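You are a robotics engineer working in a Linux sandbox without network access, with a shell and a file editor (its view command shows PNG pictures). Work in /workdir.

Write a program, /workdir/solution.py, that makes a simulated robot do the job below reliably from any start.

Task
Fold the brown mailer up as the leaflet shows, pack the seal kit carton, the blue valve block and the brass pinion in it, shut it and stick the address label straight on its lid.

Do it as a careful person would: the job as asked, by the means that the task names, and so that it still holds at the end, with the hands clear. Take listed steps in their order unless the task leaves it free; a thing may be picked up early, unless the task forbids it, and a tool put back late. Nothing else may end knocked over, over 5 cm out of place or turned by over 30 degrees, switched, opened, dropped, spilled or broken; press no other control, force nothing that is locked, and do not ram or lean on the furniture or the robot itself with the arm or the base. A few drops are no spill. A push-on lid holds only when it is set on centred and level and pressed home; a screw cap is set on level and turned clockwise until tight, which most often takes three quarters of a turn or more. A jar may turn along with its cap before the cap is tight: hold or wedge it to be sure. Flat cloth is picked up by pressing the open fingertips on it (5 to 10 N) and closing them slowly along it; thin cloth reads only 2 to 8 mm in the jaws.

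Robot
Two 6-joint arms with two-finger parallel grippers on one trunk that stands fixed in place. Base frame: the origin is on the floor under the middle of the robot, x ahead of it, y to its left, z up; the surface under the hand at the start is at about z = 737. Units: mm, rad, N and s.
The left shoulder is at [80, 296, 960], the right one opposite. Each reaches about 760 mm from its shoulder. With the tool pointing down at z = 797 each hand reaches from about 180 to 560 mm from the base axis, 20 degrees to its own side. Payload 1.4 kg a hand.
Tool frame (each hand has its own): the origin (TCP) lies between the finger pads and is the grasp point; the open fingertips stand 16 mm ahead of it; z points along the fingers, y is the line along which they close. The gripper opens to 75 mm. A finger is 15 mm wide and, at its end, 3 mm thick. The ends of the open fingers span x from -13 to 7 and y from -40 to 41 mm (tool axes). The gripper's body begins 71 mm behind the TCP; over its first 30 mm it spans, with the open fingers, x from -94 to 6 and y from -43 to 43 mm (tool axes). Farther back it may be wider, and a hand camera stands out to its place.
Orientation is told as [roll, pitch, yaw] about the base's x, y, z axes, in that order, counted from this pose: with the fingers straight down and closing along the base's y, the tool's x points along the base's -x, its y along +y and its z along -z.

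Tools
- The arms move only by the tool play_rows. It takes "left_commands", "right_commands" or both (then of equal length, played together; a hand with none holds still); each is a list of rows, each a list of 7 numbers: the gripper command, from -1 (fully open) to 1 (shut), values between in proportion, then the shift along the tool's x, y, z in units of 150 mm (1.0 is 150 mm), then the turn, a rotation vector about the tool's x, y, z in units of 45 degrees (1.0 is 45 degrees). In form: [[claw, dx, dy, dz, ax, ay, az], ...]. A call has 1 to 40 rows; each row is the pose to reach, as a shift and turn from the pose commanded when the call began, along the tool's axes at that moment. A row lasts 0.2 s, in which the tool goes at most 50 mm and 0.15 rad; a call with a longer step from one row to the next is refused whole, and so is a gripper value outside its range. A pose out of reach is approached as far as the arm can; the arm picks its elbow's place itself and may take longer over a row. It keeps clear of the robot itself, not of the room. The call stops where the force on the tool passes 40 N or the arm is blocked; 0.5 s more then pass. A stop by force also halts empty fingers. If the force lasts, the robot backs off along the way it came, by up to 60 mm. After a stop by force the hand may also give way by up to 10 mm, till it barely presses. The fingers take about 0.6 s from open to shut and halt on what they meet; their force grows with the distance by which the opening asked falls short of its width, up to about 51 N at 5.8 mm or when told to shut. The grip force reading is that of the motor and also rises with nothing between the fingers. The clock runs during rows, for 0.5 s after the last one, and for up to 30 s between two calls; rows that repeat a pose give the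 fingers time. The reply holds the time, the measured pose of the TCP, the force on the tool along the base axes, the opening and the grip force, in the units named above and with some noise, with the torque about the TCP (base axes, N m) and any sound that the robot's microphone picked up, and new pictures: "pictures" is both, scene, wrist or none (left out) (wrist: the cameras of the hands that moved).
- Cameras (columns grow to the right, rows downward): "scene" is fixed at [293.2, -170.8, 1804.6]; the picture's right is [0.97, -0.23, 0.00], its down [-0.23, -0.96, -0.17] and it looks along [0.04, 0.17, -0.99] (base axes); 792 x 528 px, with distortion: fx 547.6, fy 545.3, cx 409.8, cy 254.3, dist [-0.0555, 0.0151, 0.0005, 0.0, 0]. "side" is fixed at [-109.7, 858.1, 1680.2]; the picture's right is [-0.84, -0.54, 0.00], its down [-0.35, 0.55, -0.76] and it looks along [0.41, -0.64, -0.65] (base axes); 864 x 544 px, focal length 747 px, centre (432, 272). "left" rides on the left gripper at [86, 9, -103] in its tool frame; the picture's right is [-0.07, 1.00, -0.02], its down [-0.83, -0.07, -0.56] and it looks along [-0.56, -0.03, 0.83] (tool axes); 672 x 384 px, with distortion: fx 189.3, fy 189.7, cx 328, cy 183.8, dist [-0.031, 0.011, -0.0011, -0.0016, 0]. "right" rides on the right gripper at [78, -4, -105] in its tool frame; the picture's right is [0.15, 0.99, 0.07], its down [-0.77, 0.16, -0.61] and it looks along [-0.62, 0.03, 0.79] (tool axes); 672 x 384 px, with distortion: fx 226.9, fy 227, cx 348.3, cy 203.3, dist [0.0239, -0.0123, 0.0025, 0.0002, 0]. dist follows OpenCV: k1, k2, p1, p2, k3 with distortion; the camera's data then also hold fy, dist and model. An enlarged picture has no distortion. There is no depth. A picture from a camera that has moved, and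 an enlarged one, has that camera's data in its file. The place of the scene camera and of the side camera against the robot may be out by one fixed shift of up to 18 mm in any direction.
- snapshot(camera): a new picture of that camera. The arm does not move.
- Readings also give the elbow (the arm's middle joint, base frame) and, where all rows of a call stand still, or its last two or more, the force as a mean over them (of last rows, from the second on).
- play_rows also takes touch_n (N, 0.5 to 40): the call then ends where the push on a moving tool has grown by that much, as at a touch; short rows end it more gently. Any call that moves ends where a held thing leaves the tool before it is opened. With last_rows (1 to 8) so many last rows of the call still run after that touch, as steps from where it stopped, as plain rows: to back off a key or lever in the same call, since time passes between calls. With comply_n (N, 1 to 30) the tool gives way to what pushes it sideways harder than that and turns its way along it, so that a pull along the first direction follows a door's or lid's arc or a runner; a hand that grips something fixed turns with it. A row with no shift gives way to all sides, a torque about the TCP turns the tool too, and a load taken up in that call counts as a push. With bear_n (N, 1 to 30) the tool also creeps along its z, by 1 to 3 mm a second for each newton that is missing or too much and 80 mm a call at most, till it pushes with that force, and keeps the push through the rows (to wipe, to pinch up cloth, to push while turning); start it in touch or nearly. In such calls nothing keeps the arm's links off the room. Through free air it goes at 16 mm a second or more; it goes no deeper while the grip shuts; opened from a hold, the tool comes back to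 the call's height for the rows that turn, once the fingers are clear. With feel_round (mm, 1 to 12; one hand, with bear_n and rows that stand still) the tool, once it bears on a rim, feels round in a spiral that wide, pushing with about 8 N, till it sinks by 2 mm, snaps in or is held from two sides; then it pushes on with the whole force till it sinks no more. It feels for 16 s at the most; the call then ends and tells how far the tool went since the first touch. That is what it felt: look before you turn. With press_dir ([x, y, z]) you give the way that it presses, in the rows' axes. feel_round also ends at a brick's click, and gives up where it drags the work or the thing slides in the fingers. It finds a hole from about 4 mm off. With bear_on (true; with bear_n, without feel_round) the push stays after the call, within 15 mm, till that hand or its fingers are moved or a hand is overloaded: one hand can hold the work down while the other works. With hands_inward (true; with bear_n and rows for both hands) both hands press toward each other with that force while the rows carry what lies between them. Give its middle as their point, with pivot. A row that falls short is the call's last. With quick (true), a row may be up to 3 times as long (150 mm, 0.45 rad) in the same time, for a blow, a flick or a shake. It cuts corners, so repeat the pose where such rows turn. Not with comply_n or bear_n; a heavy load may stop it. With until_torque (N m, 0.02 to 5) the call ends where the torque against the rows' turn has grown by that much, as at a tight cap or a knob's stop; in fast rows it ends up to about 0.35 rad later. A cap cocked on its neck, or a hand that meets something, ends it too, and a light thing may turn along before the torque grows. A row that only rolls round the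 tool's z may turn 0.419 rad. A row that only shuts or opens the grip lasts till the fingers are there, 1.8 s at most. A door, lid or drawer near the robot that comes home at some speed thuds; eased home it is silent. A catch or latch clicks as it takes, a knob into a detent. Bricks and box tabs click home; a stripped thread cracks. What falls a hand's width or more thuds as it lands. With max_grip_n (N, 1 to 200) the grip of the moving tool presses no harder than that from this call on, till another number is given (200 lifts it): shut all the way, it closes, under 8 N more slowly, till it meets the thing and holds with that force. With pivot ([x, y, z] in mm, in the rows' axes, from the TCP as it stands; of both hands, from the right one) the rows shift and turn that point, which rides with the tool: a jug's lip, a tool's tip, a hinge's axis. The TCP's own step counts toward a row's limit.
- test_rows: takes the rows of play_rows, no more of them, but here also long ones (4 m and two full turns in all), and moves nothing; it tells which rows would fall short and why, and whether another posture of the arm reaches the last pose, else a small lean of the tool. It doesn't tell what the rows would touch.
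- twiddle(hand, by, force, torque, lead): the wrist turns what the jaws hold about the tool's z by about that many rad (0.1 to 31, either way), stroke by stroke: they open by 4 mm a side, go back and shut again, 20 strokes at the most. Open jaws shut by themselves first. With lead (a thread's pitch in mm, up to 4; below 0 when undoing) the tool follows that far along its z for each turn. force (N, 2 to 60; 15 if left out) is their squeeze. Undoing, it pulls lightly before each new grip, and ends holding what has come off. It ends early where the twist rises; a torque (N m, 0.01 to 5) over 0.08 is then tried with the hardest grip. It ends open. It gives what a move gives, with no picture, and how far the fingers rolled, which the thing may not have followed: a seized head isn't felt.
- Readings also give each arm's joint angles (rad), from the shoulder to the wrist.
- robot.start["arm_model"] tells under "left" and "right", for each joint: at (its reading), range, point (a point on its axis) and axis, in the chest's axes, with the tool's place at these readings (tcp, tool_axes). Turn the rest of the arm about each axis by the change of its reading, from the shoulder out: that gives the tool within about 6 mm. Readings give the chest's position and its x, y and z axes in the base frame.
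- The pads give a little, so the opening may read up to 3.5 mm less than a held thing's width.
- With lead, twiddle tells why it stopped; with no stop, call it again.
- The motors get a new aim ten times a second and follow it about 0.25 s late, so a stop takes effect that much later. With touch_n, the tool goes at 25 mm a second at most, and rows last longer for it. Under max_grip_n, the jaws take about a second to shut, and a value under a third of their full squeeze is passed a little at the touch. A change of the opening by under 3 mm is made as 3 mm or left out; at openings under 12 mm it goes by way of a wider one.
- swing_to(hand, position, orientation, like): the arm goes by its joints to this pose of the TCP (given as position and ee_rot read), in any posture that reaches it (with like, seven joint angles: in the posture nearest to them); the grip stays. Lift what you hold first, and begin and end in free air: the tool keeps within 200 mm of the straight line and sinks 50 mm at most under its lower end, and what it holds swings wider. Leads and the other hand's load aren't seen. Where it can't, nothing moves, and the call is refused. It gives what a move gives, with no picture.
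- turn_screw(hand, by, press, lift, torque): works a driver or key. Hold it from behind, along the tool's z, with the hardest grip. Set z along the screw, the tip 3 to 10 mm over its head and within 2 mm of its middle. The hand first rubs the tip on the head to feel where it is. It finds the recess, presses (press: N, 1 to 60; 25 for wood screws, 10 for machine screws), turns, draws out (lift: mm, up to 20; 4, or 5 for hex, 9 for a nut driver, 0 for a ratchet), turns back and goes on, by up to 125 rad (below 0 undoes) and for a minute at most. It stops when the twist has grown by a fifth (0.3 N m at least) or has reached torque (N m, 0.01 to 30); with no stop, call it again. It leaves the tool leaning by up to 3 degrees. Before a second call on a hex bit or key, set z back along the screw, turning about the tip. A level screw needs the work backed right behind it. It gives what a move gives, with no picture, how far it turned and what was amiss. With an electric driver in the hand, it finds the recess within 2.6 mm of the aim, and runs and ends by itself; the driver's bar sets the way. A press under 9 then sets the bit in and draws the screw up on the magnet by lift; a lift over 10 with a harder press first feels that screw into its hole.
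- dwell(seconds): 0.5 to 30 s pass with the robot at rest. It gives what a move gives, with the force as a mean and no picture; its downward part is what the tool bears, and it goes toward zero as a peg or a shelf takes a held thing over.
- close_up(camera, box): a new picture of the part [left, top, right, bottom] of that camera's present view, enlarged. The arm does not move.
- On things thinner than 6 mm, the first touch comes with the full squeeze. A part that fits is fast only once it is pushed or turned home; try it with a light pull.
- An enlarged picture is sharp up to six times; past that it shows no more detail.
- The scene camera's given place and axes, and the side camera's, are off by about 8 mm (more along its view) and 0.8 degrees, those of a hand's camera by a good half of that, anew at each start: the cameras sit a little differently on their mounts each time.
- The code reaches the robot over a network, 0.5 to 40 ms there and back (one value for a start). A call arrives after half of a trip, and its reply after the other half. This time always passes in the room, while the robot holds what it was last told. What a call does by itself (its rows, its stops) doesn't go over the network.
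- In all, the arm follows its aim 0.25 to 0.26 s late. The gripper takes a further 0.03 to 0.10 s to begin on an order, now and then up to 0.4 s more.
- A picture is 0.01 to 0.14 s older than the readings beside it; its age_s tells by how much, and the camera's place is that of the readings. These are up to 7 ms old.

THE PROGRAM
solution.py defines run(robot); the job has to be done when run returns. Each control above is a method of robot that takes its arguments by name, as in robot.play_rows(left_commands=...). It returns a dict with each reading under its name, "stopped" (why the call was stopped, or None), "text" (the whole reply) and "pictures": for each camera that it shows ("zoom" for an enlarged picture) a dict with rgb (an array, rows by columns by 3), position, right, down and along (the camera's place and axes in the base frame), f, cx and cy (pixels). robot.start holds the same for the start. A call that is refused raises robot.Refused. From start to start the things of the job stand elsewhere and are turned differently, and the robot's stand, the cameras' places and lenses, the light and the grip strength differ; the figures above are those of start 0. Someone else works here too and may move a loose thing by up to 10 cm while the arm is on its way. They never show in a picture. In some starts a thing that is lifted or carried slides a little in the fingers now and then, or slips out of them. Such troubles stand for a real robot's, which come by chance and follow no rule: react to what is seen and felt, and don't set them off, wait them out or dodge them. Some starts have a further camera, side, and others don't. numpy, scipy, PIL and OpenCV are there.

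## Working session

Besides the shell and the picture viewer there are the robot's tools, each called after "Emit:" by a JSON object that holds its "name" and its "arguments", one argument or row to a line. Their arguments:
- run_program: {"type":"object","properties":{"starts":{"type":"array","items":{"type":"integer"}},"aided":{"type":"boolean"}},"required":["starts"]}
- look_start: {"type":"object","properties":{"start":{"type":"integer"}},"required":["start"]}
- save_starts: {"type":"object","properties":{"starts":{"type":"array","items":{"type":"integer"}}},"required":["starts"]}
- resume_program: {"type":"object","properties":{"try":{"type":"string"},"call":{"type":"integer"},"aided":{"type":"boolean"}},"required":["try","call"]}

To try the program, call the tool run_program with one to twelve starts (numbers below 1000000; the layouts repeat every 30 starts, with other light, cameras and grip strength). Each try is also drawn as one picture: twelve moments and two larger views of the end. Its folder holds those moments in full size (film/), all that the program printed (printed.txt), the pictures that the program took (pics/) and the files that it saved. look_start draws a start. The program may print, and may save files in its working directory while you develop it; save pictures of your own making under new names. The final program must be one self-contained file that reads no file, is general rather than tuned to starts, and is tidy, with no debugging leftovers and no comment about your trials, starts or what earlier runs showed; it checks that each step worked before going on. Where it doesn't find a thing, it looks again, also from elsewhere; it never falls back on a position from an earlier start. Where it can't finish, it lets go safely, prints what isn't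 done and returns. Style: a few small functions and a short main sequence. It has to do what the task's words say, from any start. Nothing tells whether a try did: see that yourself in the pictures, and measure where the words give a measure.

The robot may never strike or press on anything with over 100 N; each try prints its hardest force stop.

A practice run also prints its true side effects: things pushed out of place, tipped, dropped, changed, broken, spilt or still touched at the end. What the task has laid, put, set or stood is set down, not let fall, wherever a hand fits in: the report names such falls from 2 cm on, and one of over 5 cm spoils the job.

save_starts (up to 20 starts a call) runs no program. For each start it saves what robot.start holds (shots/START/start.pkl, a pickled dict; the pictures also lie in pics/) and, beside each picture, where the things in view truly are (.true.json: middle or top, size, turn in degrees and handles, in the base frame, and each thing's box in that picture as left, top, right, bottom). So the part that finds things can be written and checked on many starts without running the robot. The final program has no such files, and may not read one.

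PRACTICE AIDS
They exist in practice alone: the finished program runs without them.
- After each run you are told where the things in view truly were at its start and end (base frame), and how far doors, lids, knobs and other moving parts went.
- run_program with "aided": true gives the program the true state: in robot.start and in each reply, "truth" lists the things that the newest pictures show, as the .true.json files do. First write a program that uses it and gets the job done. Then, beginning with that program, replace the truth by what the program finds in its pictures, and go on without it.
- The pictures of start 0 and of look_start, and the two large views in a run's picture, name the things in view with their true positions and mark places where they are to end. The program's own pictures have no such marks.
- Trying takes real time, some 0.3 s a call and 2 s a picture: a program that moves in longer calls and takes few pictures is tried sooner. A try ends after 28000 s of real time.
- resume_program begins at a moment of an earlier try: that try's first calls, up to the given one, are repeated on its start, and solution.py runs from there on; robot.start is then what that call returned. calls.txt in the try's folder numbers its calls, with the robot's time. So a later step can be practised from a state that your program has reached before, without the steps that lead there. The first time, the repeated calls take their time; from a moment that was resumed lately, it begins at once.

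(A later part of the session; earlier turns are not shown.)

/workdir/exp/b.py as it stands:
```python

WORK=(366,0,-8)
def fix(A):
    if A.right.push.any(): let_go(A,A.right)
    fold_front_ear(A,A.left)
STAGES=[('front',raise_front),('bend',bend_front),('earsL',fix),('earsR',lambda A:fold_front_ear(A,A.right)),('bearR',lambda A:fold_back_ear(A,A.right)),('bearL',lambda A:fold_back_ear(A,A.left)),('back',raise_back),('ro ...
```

Emit:
{"name": "resume_program", "arguments": {
  "try": "034_start0",
  "call": 69,
  "aided": true
}}

```text
start 0: the program ran to its end; ended at 133 s after 27 calls; force stops 0; side effects: none; picture: runs/036_start0/film.png
truly, at the start (base frame, mm): brown mailer middle [382.0, 15.0, 739.0], turned -96.0 degrees; seal kit carton middle [328.0, 345.0, 746.0], turned 45.0 degrees; brown mailer inside top [386.0, 15.0, 740.0], turned -96.0 degrees; blue valve block middle [481.0, 296.0, 745.0], turned -13.0 degrees; brass pinion middle [250.0, 260.0, 745.0], turned 61.0 degrees; address label middle [371.0, -345.0, 812.0], turned -84.0 degrees; label feeder middle [406.0, -342.0, 775.0], turned -84.0 degrees; brown mailer left front ear middle [297.0, 161.0, 739.0], turned to -0.0 degrees (shut 90.0, open 0.0); brown mailer left inner wall middle [408.0, 238.0, 739.0], turned to 0.0 degrees (shut 90.0, open 0.0); brown mailer left wall top middle [403.0, 199.0, 739.0], turned to 0.0 degrees (shut 90.0, open 0.0); brown mailer left outer wall middle [399.0, 160.0, 739.0], turned to 0.0 degrees (shut 90.0, open 0.0); brown mailer right inner wall middle [357.0, -207.0, 739.0], turned to 0.0 degrees (shut 90.0, open 0.0); brown mailer right wall top middle [362.0, -168.0, 739.0], turned to 0.0 degrees (shut 90.0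, open 0.0); brown mailer front wall middle [280.0, 27.0, 739.0], turned to 0.0 degrees (shut 90.0, open 0.0); brown mailer left back ear middle [499.0, 138.0, 739.0], turned to 0.0 degrees (shut 90.0, open 0.0); brown mailer right outer wall middle [366.0, -129.0, 739.0], turned to -0.0 degrees (shut 90.0, open 0.0)
truly, at the end (base frame, mm): brown mailer middle [376.0, 0.0, 739.0], turned -98.0 degrees; seal kit carton middle [328.0, 345.0, 746.0], turned 45.0 degrees; brown mailer inside top [380.0, 0.0, 740.0], turned -98.0 degrees; blue valve block middle [481.0, 296.0, 745.0], turned -13.0 degrees; brass pinion middle [250.0, 260.0, 745.0], turned 61.0 degrees; address label middle [371.0, -345.0, 812.0], turned -84.0 degrees; brown mailer right front ear middle [321.0, -98.0, 778.0], turned to 90.2 degrees (shut 90.0, open 0.0); brown mailer right outer wall middle [357.0, -143.0, 739.0], turned to -0.0 degrees (shut 90.0, open 0.0); brown mailer right wall top middle [351.0, -183.0, 739.0], turned to 0.0 degrees (shut 90.0, open 0.0); brown mailer front wall middle [305.0, 10.0, 775.0], turned to 82.0 degrees (shut 90.0, open 0.0); brown mailer right inner wall middle [346.0, -222.0, 739.0], turned to -0.0 degrees (shut 90.0, open 0.0); brown mailer left inner wall middle [406.0, 222.0, 739.0], turned to -0.0 degrees (shut 90.0, open 0.0); brown mailer left wall top middle [401.0, 183.0, 739.0], turned to 1.1 degrees (shut 90.0, open 0.0); brown mailer left front ear middle [349.0, 110.0, 778.0], turned to 90.3 degrees (shut 90.0, open 0.0); brown mailer left outer wall middle [395.0, 144.0, 739.0], turned to 0.0 degrees (shut 90.0, open 0.0); brown mailer right back ear middle [459.0, -147.0, 739.0], turned to 0.6 degrees (shut 90.0, open 0.0)
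truly, parts that move: brown mailer left front ear turns from 90 (shut) to 0 (open) degrees: -0 at the start, -2.1 to 161.3 on the way, 90.3 at the end; brown mailer left inner wall turns from 90 (shut) to 0 (open) degrees: 0 at the start, 0 to 0 on the way, -0 at the end; brown mailer left wall top turns from 90 (shut) to 0 (open) degrees: 0 at the start, 0 to 1.2 on the way, 1.1 at the end; brown mailer left outer wall turns from 90 (shut) to 0 (open) degrees: 0 at the start, 0 to 0 on the way, 0 at the end; brown mailer right inner wall turns from 90 (shut) to 0 (open) degrees: 0 at the start, 0 to 0 on the way, -0 at the end; brown mailer right wall top turns from 90 (shut) to 0 (open) degrees: 0 at the start, 0 to 0 on the way, 0 at the end; brown mailer front wall turns from 90 (shut) to 0 (open) degrees: 0 at the start, 0 to 83.8 on the way, 82 at the end; brown mailer left back ear turns from 90 (shut) to 0 (open) degrees: 0 at the start, 0 to 0 on the way, 0 at the end
```

```bash
cd /workdir && ./last 1 2 672
```

```text
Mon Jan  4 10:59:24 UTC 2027
== runs/036_start0
== earsL call 69
[hold] 91 l=(-71,65,130 e 2,-1,1 w20 F0.1,0.4,0.5 N1) r=(-73,-61,46 e 1,1,0 w3 F0.0,0.4,-15.3 N16) box=371,1,739,-8,0 FW=83 LFE=-2 RFE=-3
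[20] 94 l=(-81,142,46 e 7,-1,0 w24 F1.0,-0.5,-1.8 N4) LFE=13
[50] 95 l=(-76,136,46 e 11,-5,0 w41 F1.5,-0.9,-3.2 N5) LFE=38
[75] 96 l=(-67,123,47 e 6,-6,-0 w50 F1.2,-1.0,-3.0 N5) LFE=71
[95] 97 l=(-66,112,46 e 6,-8,0 w53 F0.8,-1.6,-2.6 N4) box=372,-1,739,-9,0 LFE=92
[120] 98 l=(-63,95,45 e 3,-6,1 w44 F0.3,-1.5,-1.2 N2) LFE=126
[145] 99 l=(-60,80,46 e -2,-5,0 w28 F-0.2,-1.2,-0.4 N4) LFE=148
[160] 100 l=(-61,73,46 e -4,-3,0 w18 F-0.5,-0.7,0.4 N3) LFE=161
[earsL done] 109 l=(-60,122,123 e -0,-2,3 w47 F-0.2,0.2,1.8 N2) r=(-42,-230,169 e 2,0,1 w30 F0.1,0.0,0.7 N3) LFE=90
== earsR call 83
[hold] 114 l=(-71,64,46 e -1,-4,0 w3 F-1.1,-0.2,-15.4 N17) box=374,-1,739,-9,0
[20] 118 r=(-80,-144,47 e 7,2,-1 w24 F1.4,1.3,-4.0 N5) RFE=15
[50] 119 r=(-73,-136,47 e 8,5,-1 w41 F1.8,2.0,-5.3 N6) RFE=43
[75] 120 r=(-66,-121,47 e 5,4,-1 w50 F1.3,1.6,-3.7 N6) box=376,0,739,-8,0 RFE=76
[95] 121 r=(-64,-110,46 e 4,5,1 w53 F0.6,1.3,-2.3 N4) RFE=97
[120] 122 r=(-62,-97,45 e 3,9,1 w44 F0.3,1.8,-2.2 N8) RFE=121
[145] 123 r=(-61,-83,45 e -1,7,1 w28 F-0.4,1.4,-0.9 N4) RFE=146
[160] 124 r=(-63,-77,45 e -2,7,1 w18 F-0.4,1.0,-0.7 N4) RFE=161
[earsR done] 133 l=(-42,229,169 e 2,1,1 w30 F-0.3,-0.2,0.9 N6) r=(-61,-120,125 e 1,0,1 w47 F0.0,0.1,0.3 N2) RFE=90
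== bearR call 96
```

```bash
cd /workdir && ./mk exp/b.py from=036_start0:bearR && python3 dry.py 0
```

```text
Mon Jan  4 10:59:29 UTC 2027
resume 036_start0 call 96
!! left BODY raise_front:518=25
!! left far raise_back:579=-9 raise_back:580=-9
!! left front raise_back:584=3 raise_back:580=3 raise_back:583>let_go:488=3
!! left left front ear raise_back:584=4 raise_back:580=4 raise_back:583>let_go:488=4
dry: t 175 calls 109
```

Emit:
{"name": "resume_program", "arguments": {
  "try": "036_start0",
  "call": 96,
  "aided": true
}}

```text
start 0: the program ran to its end; ended at 175 s after 28 calls; force stops 0; side effects: none; picture: runs/037_start0/film.png
truly, at the start (base frame, mm): brown mailer middle [382.0, 15.0, 739.0], turned -96.0 degrees; seal kit carton middle [328.0, 345.0, 746.0], turned 45.0 degrees; brown mailer inside top [386.0, 15.0, 740.0], turned -96.0 degrees; blue valve block middle [481.0, 296.0, 745.0], turned -13.0 degrees; brass pinion middle [250.0, 260.0, 745.0], turned 61.0 degrees; address label middle [371.0, -345.0, 812.0], turned -84.0 degrees; label feeder middle [406.0, -342.0, 775.0], turned -84.0 degrees; brown mailer left front ear middle [297.0, 161.0, 739.0], turned to -0.0 degrees (shut 90.0, open 0.0); brown mailer left inner wall middle [408.0, 238.0, 739.0], turned to 0.0 degrees (shut 90.0, open 0.0); brown mailer left wall top middle [403.0, 199.0, 739.0], turned to 0.0 degrees (shut 90.0, open 0.0); brown mailer left outer wall middle [399.0, 160.0, 739.0], turned to 0.0 degrees (shut 90.0, open 0.0); brown mailer right inner wall middle [357.0, -207.0, 739.0], turned to 0.0 degrees (shut 90.0, open 0.0); brown mailer right wall top middle [362.0, -168.0, 739.0], turned to 0.0 degrees (shut 90.0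, open 0.0); brown mailer front wall middle [280.0, 27.0, 739.0], turned to 0.0 degrees (shut 90.0, open 0.0); brown mailer left back ear middle [499.0, 138.0, 739.0], turned to 0.0 degrees (shut 90.0, open 0.0); brown mailer right outer wall middle [366.0, -129.0, 739.0], turned to -0.0 degrees (shut 90.0, open 0.0)
truly, at the end (base frame, mm): brown mailer middle [375.0, 1.0, 739.0], turned -97.0 degrees; seal kit carton middle [328.0, 345.0, 746.0], turned 45.0 degrees; brown mailer inside top [379.0, 0.0, 740.0], turned -97.0 degrees; blue valve block middle [481.0, 296.0, 745.0], turned -13.0 degrees; brass pinion middle [250.0, 260.0, 745.0], turned 61.0 degrees; address label middle [371.0, -345.0, 812.0], turned -84.0 degrees; brown mailer left back ear middle [490.0, 94.0, 769.0], turned to 84.5 degrees (shut 90.0, open 0.0); brown mailer left front ear middle [348.0, 111.0, 778.0], turned to 88.3 degrees (shut 90.0, open 0.0); brown mailer left outer wall middle [394.0, 144.0, 739.0], turned to 0.0 degrees (shut 90.0, open 0.0); brown mailer back wall middle [477.0, -13.0, 739.0], turned to -0.0 degrees (shut 90.0, open 0.0); brown mailer left wall top middle [399.0, 184.0, 739.0], turned to 1.1 degrees (shut 90.0, open 0.0); brown mailer left lid wing middle [595.0, 98.0, 739.0], turned to 0.0 degrees (shut 90.0, open 0.0); brown mailer right inner wall middle [346.0, -222.0, 739.0], turned to -0.0 degrees (shut 90.0, open 0.0); brown mailer right wall top middle [351.0, -183.0, 739.0], turned to 0.0 degrees (shut 90.0, open 0.0); brown mailer right front ear middle [320.0, -98.0, 778.0], turned to 89.7 degrees (shut 90.0, open 0.0); brown mailer left inner wall middle [404.0, 223.0, 739.0], turned to -0.0 degrees (shut 90.0, open 0.0)
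truly, parts that move: brown mailer left front ear turns from 90 (shut) to 0 (open) degrees: -0 at the start, -2.1 to 161.3 on the way, 88.3 at the end; brown mailer left inner wall turns from 90 (shut) to 0 (open) degrees: 0 at the start, 0 to 0 on the way, -0 at the end; brown mailer left wall top turns from 90 (shut) to 0 (open) degrees: 0 at the start, 0 to 1.2 on the way, 1.1 at the end; brown mailer left outer wall turns from 90 (shut) to 0 (open) degrees: 0 at the start, 0 to 0 on the way, 0 at the end; brown mailer right inner wall turns from 90 (shut) to 0 (open) degrees: 0 at the start, 0 to 0 on the way, -0 at the end; brown mailer right wall top turns from 90 (shut) to 0 (open) degrees: 0 at the start, 0 to 0 on the way, 0 at the end; brown mailer front wall turns from 90 (shut) to 0 (open) degrees: 0 at the start, 0 to 83.8 on the way, 81.9 at the end; brown mailer left back ear turns from 90 (shut) to 0 (open) degrees: 0 at the start, 0 to 152.3 on the way, 84.5 at the end
```

```bash
cd /workdir && ./last 1 2 672 | sed -n '/== back/,$p'
```

```text
== back call 122
EXC Refused('it found no way there; nothing moved') ['raise_back:579', 'reach:439', 'swing:179', 'call:625', 'call:68', '_answer:54']
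[exc] 175 
```

```bash
cd /workdir && ls && wc -l src/*.py exp/*.py
```

```text
__pycache__
ba.py
cal0.py
cal1.py
dry.py
exp
fit0.py
geo.py
kin0.py
last
mk
mont.py
old
pics
runs
scan
shots
solution.py
src
start0
t.py
tab.py
   43 src/bench.py
   88 src/dev.py
   24 src/find.py
  140 src/fold.py
   84 src/kin.py
   96 src/model.py
  119 src/motion.py
  100 src/vision.py
   11 exp/a.py
    6 exp/b.py
   21 exp/e1.py
   42 exp/e10.py
   38 exp/e2.py
   54 exp/e3.py
   21 exp/e4.py
   44 exp/e5.py
   35 exp/e6.py
   18 exp/e7.py
   30 exp/e8.py
   25 exp/e9.py
   19 exp/t.py
 1058 total
```

```bash
cd /workdir && cat src/kin.py src/motion.py src/model.py
```

```text
import cv2
import numpy as np
from scipy import ndimage
from scipy.spatial.transform import Rotation

X, Y, Z = np.eye(3)
LEVEL = X + Y


class Failed(Exception):
    """A step could not be done."""


# ---------------------------------------------------------------- geometry

def vec(*a):
    return np.array(a, float)


def unit(v):
    return np.asarray(v) / np.linalg.norm(v, axis=-1, keepdims=True)


def spin(degrees):
    """The matrix of a rotation vector given in degrees."""
    return cv2.Rodrigues(np.radians(degrees))[0]


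def toward(a, b, degrees):
    """The direction that lies so many degrees from a toward b."""
    return a * np.cos(np.radians(degrees)) + b * np.sin(np.radians(degrees))


def attitude(pointing, camera_side):
    """Tool axes with the fingers along `pointing` and the hand camera toward `camera_side`."""
    z = unit(pointing)
    y = unit(np.cross(z, camera_side))
    return np.column_stack([np.cross(y, z), y, z])


# ---------------------------------------------------------------- arms

DOWN = attitude(-Z, -X)
TIP = vec(-2, 0, 16)
STIFFNESS = vec(1400, 1400, 1400, 175, 175, 175)  # N mm for each degree
JOINT_RANGE = np.array([[-148, 173], [-88, 118], [2, 175], [-88, 88], [-88, 88], [-118, 118]])


def joints(sign, p, R):
    """Joint angles in degrees that put the fingertips at this pose; sign is 1 for the left arm, -1 for the right."""
    w = p - R @ (TIP + (44, 0, 166.3)) - (60, 300 * sign, 960)
    pan = np.arctan2(w[1], w[0])
    out, across = vec(np.cos(pan), np.sin(pan), 0), vec(-np.sin(pan), np.cos(pan), 0)
    pitch = np.arctan2(-R[2, 2], R[:, 2] @ out)
    r, h = w @ out - 20 - 74 * np.cos(pitch), w[2] + 74 * np.sin(pitch)
    upper, fore, d = 264, np.hypot(245, 60), np.clip(np.hypot(r, h), 20, 516.2)
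    shoulder = np.arctan2(r, h) - np.arccos((upper ** 2 + d ** 2 - fore ** 2) / (2 * upper * d))
    elbow = np.pi - np.arccos((upper ** 2 + fore ** 2 - d ** 2) / (2 * upper * fore)) + np.arctan2(60, 245)
    under = -np.sin(pitch) * out - np.cos(pitch) * Z
    roll = np.arctan2(-under @ R[:, 1], under @ R[:, 0])
    return np.degrees([pan, shoulder, elbow, pitch - shoulder - elbow + np.pi / 2, np.arcsin(R[:, 2] @ across), roll])


def chain(sign, q):
    """A point on each joint's axis, and the axes."""
    pan = spin(q[0] * Z)
    upper, fore, wrist = (pan @ spin(a * Y) for a in np.cumsum(q[1:4]) - (0, 90, 90))
    links = [(60, 300 * sign, 960), pan @ (20, 0, 0), upper @ (0, 0, 264), fore @ (245, 0, 60), wrist @ (74, 0, 0), 0 * X]
    return np.cumsum(links, axis=0), np.array([Z, pan @ Y, pan @ Y, pan @ Y, wrist @ Z, wrist @ spin(q[4] * Z) @ X])


def bent(sign, p, R, bends):
    """Where a pose of the fingertips gets to when the joints turn on by `bends`."""
    points, axes = chain(sign, joints(sign, p, R))
    for point, axis, bend in zip(points[::-1], axes[::-1], bends[::-1]):
        turn = spin(axis * bend)
        p, R = point + turn @ (p - point), turn @ R
    return p, R


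def leeway(sign, p, R):
    """Degrees that the joints have left at this pose; below zero it is out of reach."""
    q = joints(sign, p, R)
    return min(*(q - JOINT_RANGE[:, 0]), *(JOINT_RANGE[:, 1] - q), q[2] - 24)


def to(p=None, R=None, gap=None, force=0 * X, speed=150, wait=0):
    """A waypoint of the fingertips and the force they press with there; a pose or gap left out stays."""
    return p, R, gap, force, speed, wait


class Hand:
    """One arm. `at` and `axes` tell where its fingertips are; `p`, `R`, `gap` and `push` what they were told."""

    def __init__(self, side, reading):
        self.side, self.sign = side, 1 if side == "left" else -1
        self.error = np.zeros(17)  # joint zeros, shift and tilt of the shoulder, shift and turn of the camera
        self.read(reading)
        self.gap = self.width
        self.relax()

    def read(self, reading):
        R = Rotation.from_euler("xyz", reading[self.side + "_ee_rot"]).as_matrix() @ DOWN
        self.reading = reading[self.side + "_position"] + R @ TIP, R
        self.width = reading[self.side + "_grip_width"]

    def relax(self):
        self.aim, self.push = self.reading, 0 * X
        self.p, self.R = self.true(*self.aim)

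    @property
    def at(self):
        return self.true(*self.reading)[0]

    @property
    def axes(self):
        return self.true(*self.reading)[1]

    @property
    def force(self):
        """What the fingertips press with, reckoned from how far the joints are bent."""
        q = joints(self.sign, *self.reading)
        points, axes = chain(self.sign, q)
        return np.linalg.pinv(np.cross(axes, self.reading[0] - points) / STIFFNESS[:, None]) @ (joints(self.sign, *self.aim) - q)

    def true(self, p, R):
        """The true pose that goes with one read from the motors."""
        p, R = bent(self.sign, p, R, self.error[:6])
        shoulder, tilt = vec(60, 300 * self.sign, 960), spin([*self.error[9:11], 0])
        return shoulder + self.error[6:9] + tilt @ (p - shoulder), tilt @ R

    def aim_for(self, p, R, force):
        """The pose to tell the motors, so that the soft joints press with `force` at the true pose (p, R)."""
        shoulder, tilt = vec(60, 300 * self.sign, 960), spin([*self.error[9:11], 0])
        p, R = shoulder + (p - shoulder - self.error[6:9]) @ tilt, tilt.T @ R
        points, axes = chain(self.sign, joints(self.sign, p, R))
        return bent(self.sign, p, R, np.cross(axes, p - points) @ force / STIFFNESS - self.error[:6])

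    def steps(self, waypoints):
        """One (place, axes, gap, force) for each row along the waypoints."""
        steps = [(self.p, self.R, self.gap, self.push)]
        for *goal, speed, wait in waypoints:
            p, R, gap, force = steps[-1]
            p1, R1, gap1, force1 = (old if new is None else new for old, new in zip(steps[-1], goal))
            turn = Rotation.from_matrix(R.T @ R1).as_rotvec(degrees=True)
            (a, A), (b, B) = self.aim_for(p, R, force), self.aim_for(p1, R1, force1)
            count = max(np.linalg.norm(p1 - p) / (0.2 * speed), np.linalg.norm(b - a) / 35,
                        Rotation.from_matrix(A.T @ B).magnitude() / 0.12, abs(gap1 - gap) / 25, 1)
            for k in np.linspace(0, 1, int(np.ceil(count)) + 1)[1:]:
                steps.append((p + (p1 - p) * k, R @ spin(turn * k), gap + (gap1 - gap) * k, force + (force1 - force) * k))
            steps += steps[-1:] * round(wait / 0.2)
        return steps[1:]

    def row(self, p, R, gap, force):
        (p0, R0), (p, R) = self.aim, self.aim_for(p, R, force)
        shift = (p - R @ TIP - p0 + R0 @ TIP) @ R0 / 150
        turn = Rotation.from_matrix(R0.T @ R).as_rotvec(degrees=True) / 45
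        return [float(v) for v in (np.clip(1 - gap / 37.5, -1, 1), *shift, *turn)]


class Arms:
    def __init__(self, robot):
        self.robot, self.heard = robot, ""
        self.left, self.right = self.hands = [Hand(side, robot.start) for side in ("left", "right")]

    def note(self, reply):
        self.heard += reply["text"]
        for hand in self.hands:
            hand.read(reply)
        if reply["stopped"] or "out of reach" in reply["text"]:
            for hand in self.hands:
                hand.relax()
            raise Failed(reply["stopped"] or "a pose was out of reach")

    def swing(self, hand, p, R):
        """Goes through free air by the joints."""
        place, axes = aim = hand.aim_for(p, R, 0 * X)
        angles = Rotation.from_matrix(axes @ DOWN).as_euler("xyz")
        self.note(self.robot.swing_to(hand=hand.side, position=(place - axes @ TIP).tolist(), orientation=angles.tolist()))
        hand.p, hand.R, hand.push, hand.aim = p, R, 0 * X, aim

    def move(self, paths, **options):
        """Plays {hand: waypoints} together."""
        self.play({hand: hand.steps(path) for hand, path in paths.items()}, **options)

    def play(self, steps, **options):
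        count = max(map(len, steps.values()))
        for first in range(0, count, 40):
            part = {hand: (s + s[-1:] * (count - len(s)))[first:first + 40] for hand, s in steps.items()}
            reply = self.robot.play_rows(**{h.side + "_commands": [h.row(*step) for step in s] for h, s in part.items()}, **options)
            for hand, s in part.items():
                hand.p, hand.R, hand.gap, hand.push = s[-1]
                hand.aim = hand.aim_for(hand.p, hand.R, hand.push)
            self.note(reply)

    def go(self, hand, *waypoints, **options):
        self.move({hand: waypoints}, **options)

    def settle(self, hand):
        """Makes up for what friction keeps a free hand short of its goal, and returns that much."""
        short = hand.p - hand.at
        self.go(hand, to(hand.p + short))
        return short


# ---------------------------------------------------------------- the mailer

def blank():
    """The panels of the flat blank: name -> (parent, the way it lies from its crease, crease, outline).
    x runs from the middle of the floor toward the lid, y to the left."""
    def across(*half):
        return np.array(half + tuple((x, -y) for x, y in half[::-1]))

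    def along(*half):
        return np.array(half + tuple((-x, y) for x, y in half[::-1]))

    panels = {"floor": (None, X, 0, across((-66.5, 108.3), (66.5, 108.3))),
              "front": ("floor", -X, 66.5, across((-138.4, 105), (-66.5, 105))),
              "back": ("floor", X, 66.5, across((66.5, 105), (139.4, 105))),
              "lid": ("back", X, 139.4, across((139.4, 97), (268.5, 97))),
              "tuck": ("lid", X, 268.5, across((268.5, 92.3), (315.6, 92.3), (329.7, 85.8), (335.6, 72.5)))}
    ear = np.array([(69.5, 105), (69.5, 166.6), (120.8, 166.6), (134.3, 141.5), (136.7, 105)])
    wing = np.array([(141.5, 97), (146.6, 114.9), (157, 130.4), (175.8, 147), (196.7, 160.3), (239.6, 160.3), (262, 97)])
    for side, s in ("left", 1), ("right", -1):
        panels[side + " front ear"] = "front", s * Y, 105, ear * (-1, s)
        panels[side + " back ear"] = "back", s * Y, 105, ear * (1, s)
        panels[side + " wing"] = "lid", s * Y, 97, wing * (1, s)
        panels[side + " outer"] = "floor", s * Y, 108.3, along((67.4, 108.3), (67.4, 181.3)) * (1, s)
        panels[side + " top"] = side + " outer", s * Y, 181.3, along((63.6, 181.3), (63.4, 188)) * (1, s)
        panels[side + " inner"] = side + " top", s * Y, 188, along((63.4, 188), (60.5, 258.4)) * (1, s)
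    return panels


PANELS = blank()


class Mailer:
    """Where the mailer lies (x, y, the table's height, heading) and how far each crease is folded."""

    def __init__(self, *pose):
        self.pose = vec(*pose)
        self.fold = {name: np.zeros(1) for name in PANELS}

    @property
    def R(self):
        return spin(self.pose[3] * Z)

    def __call__(self, *p):
        """From the mailer's axes to the robot's."""
        return self.pose[:3] + np.squeeze(p) @ self.R.T

    def local(self, p):
        return (p - self.pose[:3]) @ self.R

    def frames(self):
        """For each panel the axes and the origin that carry it from the flat blank to its place."""
        frames = {None: (self.R, self(0, 0, 1.5))}
        for name, (parent, out, crease, _) in PANELS.items():
            R, origin = frames[parent]
            turned = R @ spin(vec(out[1], -out[0], 0) * self.fold[name])
            frames[name] = turned, origin + (R - turned) @ out * crease
        return frames

    def faces(self):
        """Each panel's corners and normal."""
        frames = self.frames()
        return [(frames[name][1] + panel[3] @ frames[name][0].T[:2], frames[name][0][:, 2]) for name, panel in PANELS.items()]


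def covered(faces, eye, points):
    """Which rays from the eye through these points meet one of the faces."""
    hit = np.zeros(len(points), bool)
    for corners, normal in faces:
        depth = (corners[0] - eye) @ normal / ((points - eye) @ normal + 1e-9)
        inward = np.cross(normal, np.roll(corners, -1, 0) - corners)
        sides = (eye + (points - eye) * depth[:, None]) @ inward.T - (corners * inward).sum(1)
        hit |= (depth > 0) & ((sides >= 0).all(1) | (sides <= 0).all(1))
    return hit


def silhouette(faces, eye, thickness):
    """Points of the faces' edges that stand against the background, as weights of the corners;
    also the shift from the middle of the card to its skin, and the directions along and out of the edges."""
    corners = np.vstack([c for c, _ in faces])
    rows, first, pick = [], 0, np.eye(len(corners))
    for face, normal in faces:
        for i in range(len(face)):
            a, b = first + i, first + (i + 1) % len(face)
            edge = corners[b] - corners[a]
            out = unit(np.cross(edge, corners[a] - eye))
            out *= np.sign(out @ (corners[a] - face.mean(0)))
            rest = normal * np.sign(normal @ out) * thickness / 2, unit(edge), out
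            for k in np.linspace(0, 1, int(np.linalg.norm(edge) / 4) + 2)[1:-1]:
                rows.append((pick[a] * (1 - k) + pick[b] * k, *rest))
        first += len(face)
    weights, skin, along, out = map(np.array, zip(*rows))
    points = weights @ corners
    free = ~covered(faces, eye, points + out) & ~covered(faces, eye, points + 4 * out)
    return weights[free], skin[free], along[free], out[free]
```

```bash
cd /workdir && cat src/vision.py src/bench.py src/find.py
```

```text
# ---------------------------------------------------------------- seeing

ARM_SPREAD = vec(1, 1, 1, 3, 3, 3, 10, 5, 3, 0.8, 0.8, 4, 4, 4, 0.3, 0.3, 0.3)
SCENE_SPREAD = vec(10, 10, 12, 0.6, 0.6, 0.6)


class View:
    """A picture. Its camera's place is put right by `error`, which may get better known later."""

    def __init__(self, picture, error, hand=None):
        self.data, self.error, self.hand, self.reading = picture, error, hand, hand and hand.reading
        self.rgb = cv2.GaussianBlur(picture["rgb"].astype("f"), (0, 0), 0.8)
        self.light = self.rgb.mean(2)
        self.brown = (self.rgb[..., 0] - self.rgb[..., 2]) / (self.light + 20)

    def camera(self):
        eye, axes = self.data["position"], np.column_stack([self.data[k] for k in ("right", "down", "along")])
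        if not self.hand:
            return eye + self.error[:3], spin(self.error[3:]) @ axes
        (p0, R0), (p, R) = self.reading, self.hand.true(*self.reading)
        return p + R @ ((eye - p0) @ R0 + self.error[11:14]), R @ spin(self.error[14:]) @ R0.T @ axes

    def pixels(self, points):
        (eye, axes), lens = self.camera(), self.data
        d = (points - eye) @ axes
        x, y = np.moveaxis(d[..., :2] / np.maximum(d[..., 2:], 1), -1, 0).clip(-9, 9)
        r, (k1, k2, p1, p2, k3) = np.minimum(x * x + y * y, 6), lens.get("dist", np.zeros(5))
        bulge = 1 + r * (k1 + r * (k2 + r * k3))
        return np.stack([lens["cx"] + lens["f"] * (x * bulge + 2 * p1 * x * y + p2 * (r + 2 * x * x)),
                         lens["cy"] + lens.get("fy", lens["f"]) * (y * bulge + p1 * (r + 2 * y * y) + 2 * p2 * x * y)], -1)


def sample(image, pixels):
    return cv2.remap(image, pixels.astype("f"), None, cv2.INTER_LINEAR, borderValue=(np.nan,) * 3)


def match_edges(view, thing, reach):
    """Pairs the thing's silhouette with the edges that the picture shows within `reach` pixels of it.
    Returns a function of the thing's corners that tells by how many pixels each pair misses."""
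    faces = thing.faces()
    weights, skin, along, out = silhouette(faces, view.camera()[0], 2)
    points = weights @ np.vstack([c for c, _ in faces]) + skin
    here, ahead, outside = view.pixels(np.array([points, points + along, points + out]))
    normal = unit((ahead - here)[:, ::-1] * (1, -1) + 1e-9)
    normal *= np.sign((normal * (outside - here)).sum(1))[:, None]
    offsets = np.arange(-reach - 3, reach + 3.1, 0.5)
    lines = here[:, None] + offsets[:, None] * normal[:, None]
    tone, light = sample(view.brown, lines), sample(view.light, lines)
    card = tone[:, :-12] > np.nanpercentile(np.append(tone[:, 0], 0.4), 65) - 0.15
    step = np.nan_to_num((tone[:, 4:-8] - tone[:, 8:-4]) * card * (light[:, 12:] > 0.45 * light[:, :-12]))
    found = step.max(1) > 0.07
    goal = (here * normal).sum(1) + offsets[6:-6][step.argmax(1)]
    return lambda corners: ((view.pixels(weights @ corners + skin) * normal).sum(1) - goal)[found]


def match_fingertips(views):
    """The same for a hand's open fingertips: they are what stays dark in all of its pictures."""
    view, light = views[0], np.max([v.light for v in views], axis=0)

    def tips(back=0):
        p, R = view.hand.true(*view.reading)
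        return view.pixels(p + np.array([(6, 39, -back), (6, -39, -back)]) @ R.T)

    seen = []
    for tip, root in zip(tips(), tips(20)):
        near = tip + np.moveaxis(np.mgrid[-22:22:0.25, -22:22:0.25], 0, -1)
        patch = sample(light, near)
        dark = near[patch < np.percentile(patch, (3, 50)).mean()]
        ahead = dark @ unit(tip - root)
        seen.append(dark[ahead > ahead.max() - 2].mean(0))
    return lambda corners: np.tile((tips() - seen).ravel(), 100)


def align(views, thing, unknowns, reach=24, also=()):
    """Tunes the unknowns, given as (array, spread), until the thing's silhouette fits the pictures.
    Returns how many points of it lie on an edge in the end."""
    spread = np.concatenate([np.broadcast_to(s, len(a)) for a, s in unknowns])
    start = np.concatenate([a for a, _ in unknowns])

    def misses(change):
        values = iter(start + change * spread)
        for array, _ in unknowns:
            array[:] = [next(values) for _ in array]
        corners = np.vstack([c for c, _ in thing.faces()])
        return np.concatenate([match(corners) for match in matches])

    change, nudges = np.zeros(len(start)), np.eye(len(start))
    for width in np.geomspace(reach, 3, 7).round():
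        matches = [match_edges(view, thing, width) for view in views] + list(also)
        miss = misses(change)
        slope = np.column_stack([misses(change + 0.01 * nudge) - miss for nudge in nudges]) / 0.01
        step = 0 * change
        for _ in range(6):
            weighted = slope.T / (1 + ((miss + slope @ step) * 4 / width) ** 2) / (10 * width)
            step = -np.linalg.solve(weighted @ slope + nudges, weighted @ miss + change)
        change += step
        miss = misses(change)
    return (abs(miss) < 1.5).sum()


class Bench(Arms):
    """The arms together with the cameras and with what is known of the mailer."""

    def __init__(self, robot):
        super().__init__(robot)
        self.box, self.scene_error = None, np.zeros(6)

    def view(self, hand):
        reply = self.robot.snapshot(camera=hand.side)
        return View(reply["pictures"][hand.side], hand.error, hand)

    def overview(self, middle=None, radius=None):
        """The scene camera's picture: all of it, or enlarged around a place."""
        if middle is None:
            return View(self.robot.snapshot(camera="scene")["pictures"]["scene"], self.scene_error)
        whole = View(self.robot.start["pictures"]["scene"], self.scene_error)
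        ring = whole.pixels(middle + radius * np.array([toward(X, Y, a) for a in range(0, 360, 20)]))
        part = np.clip([ring.min(0), ring.max(0)], 0, whole.light.shape[::-1]).astype(int)
        return View(self.robot.close_up(camera="scene", box=part.ravel().tolist())["pictures"]["zoom"], self.scene_error)

    def placed(self, hand, p, R, gap=None, force=0 * X, *rest):
        """Takes a waypoint from the mailer's axes, with y counted toward the hand's own side, to the robot's."""
        mirror = vec(1, hand.sign, 1)
        axes = self.box.R * mirror
        return (None if p is None else self.box(p * mirror), None if R is None else axes @ R * mirror, gap, axes @ force, *rest)

    def work(self, hand, *waypoints, **options):
        """Plays such waypoints. If the other hand holds the mailer down, it braces against this one's push."""
        steps, other = {hand: hand.steps(self.placed(hand, *w) for w in waypoints)}, self.other(hand)
        if other.push[2] < -5:
            steps[other] = [(other.p, other.R, other.gap, other.push * Z - 0.65 * force * LEVEL) for *_, force in steps[hand]]
        self.play(steps, **options)

    def other(self, hand):
        return self.right if hand is self.left else self.left

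    def reach(self, hand, p, R):
        self.swing(hand, *self.placed(hand, p, R)[:2])

    def where(self, hand):
        return self.box.local(hand.at) * (1, hand.sign, 1)


# ---------------------------------------------------------------- setting up

def calibrate(bench):
    """Learns where the hands and the cameras truly are, from pictures of the flat blank."""
    looks = [((0, 60, 120), (0, 0, -1), (-1, 1, 0)), ((40, 190, 50), (0, -0.1, -1), -X), ((0, 120, 60), (0, -1.2, -1), -X),
             ((60, 60, 50), (0.6, -0.3, -1), -X), ((20, 40, 50), (0.6, -0.4, -1), Y), ((-90, 70, 50), (0, 0, -1), Y),
             ((-60, 200, 100), (0, 0, -1), (-1, 1, 0))]
    views = {hand: [] for hand in bench.hands}
    for hand in bench.hands:
        bench.go(hand, to(gap=75))
        for p, pointing, camera_side in looks:
            bench.reach(hand, p, attitude(pointing, camera_side))
            views[hand].append(bench.view(hand))
        park(bench, hand)
    unknowns = [(bench.box.pose, (30, 30, 10, 5)), (bench.scene_error, SCENE_SPREAD)] + [(hand.error, ARM_SPREAD) for hand in views]
    everything = sum(views.values(), [bench.overview(bench.box(90, 0, 0), 330)])
    n = align(everything, bench.box, unknowns, 40, [match_fingertips(v) for v in views.values()])
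    log('cal', n, bench.box.pose)  #DEV


def park(bench, hand):
    bench.swing(hand, vec(250, 420 * hand.sign, 940), DOWN)
```

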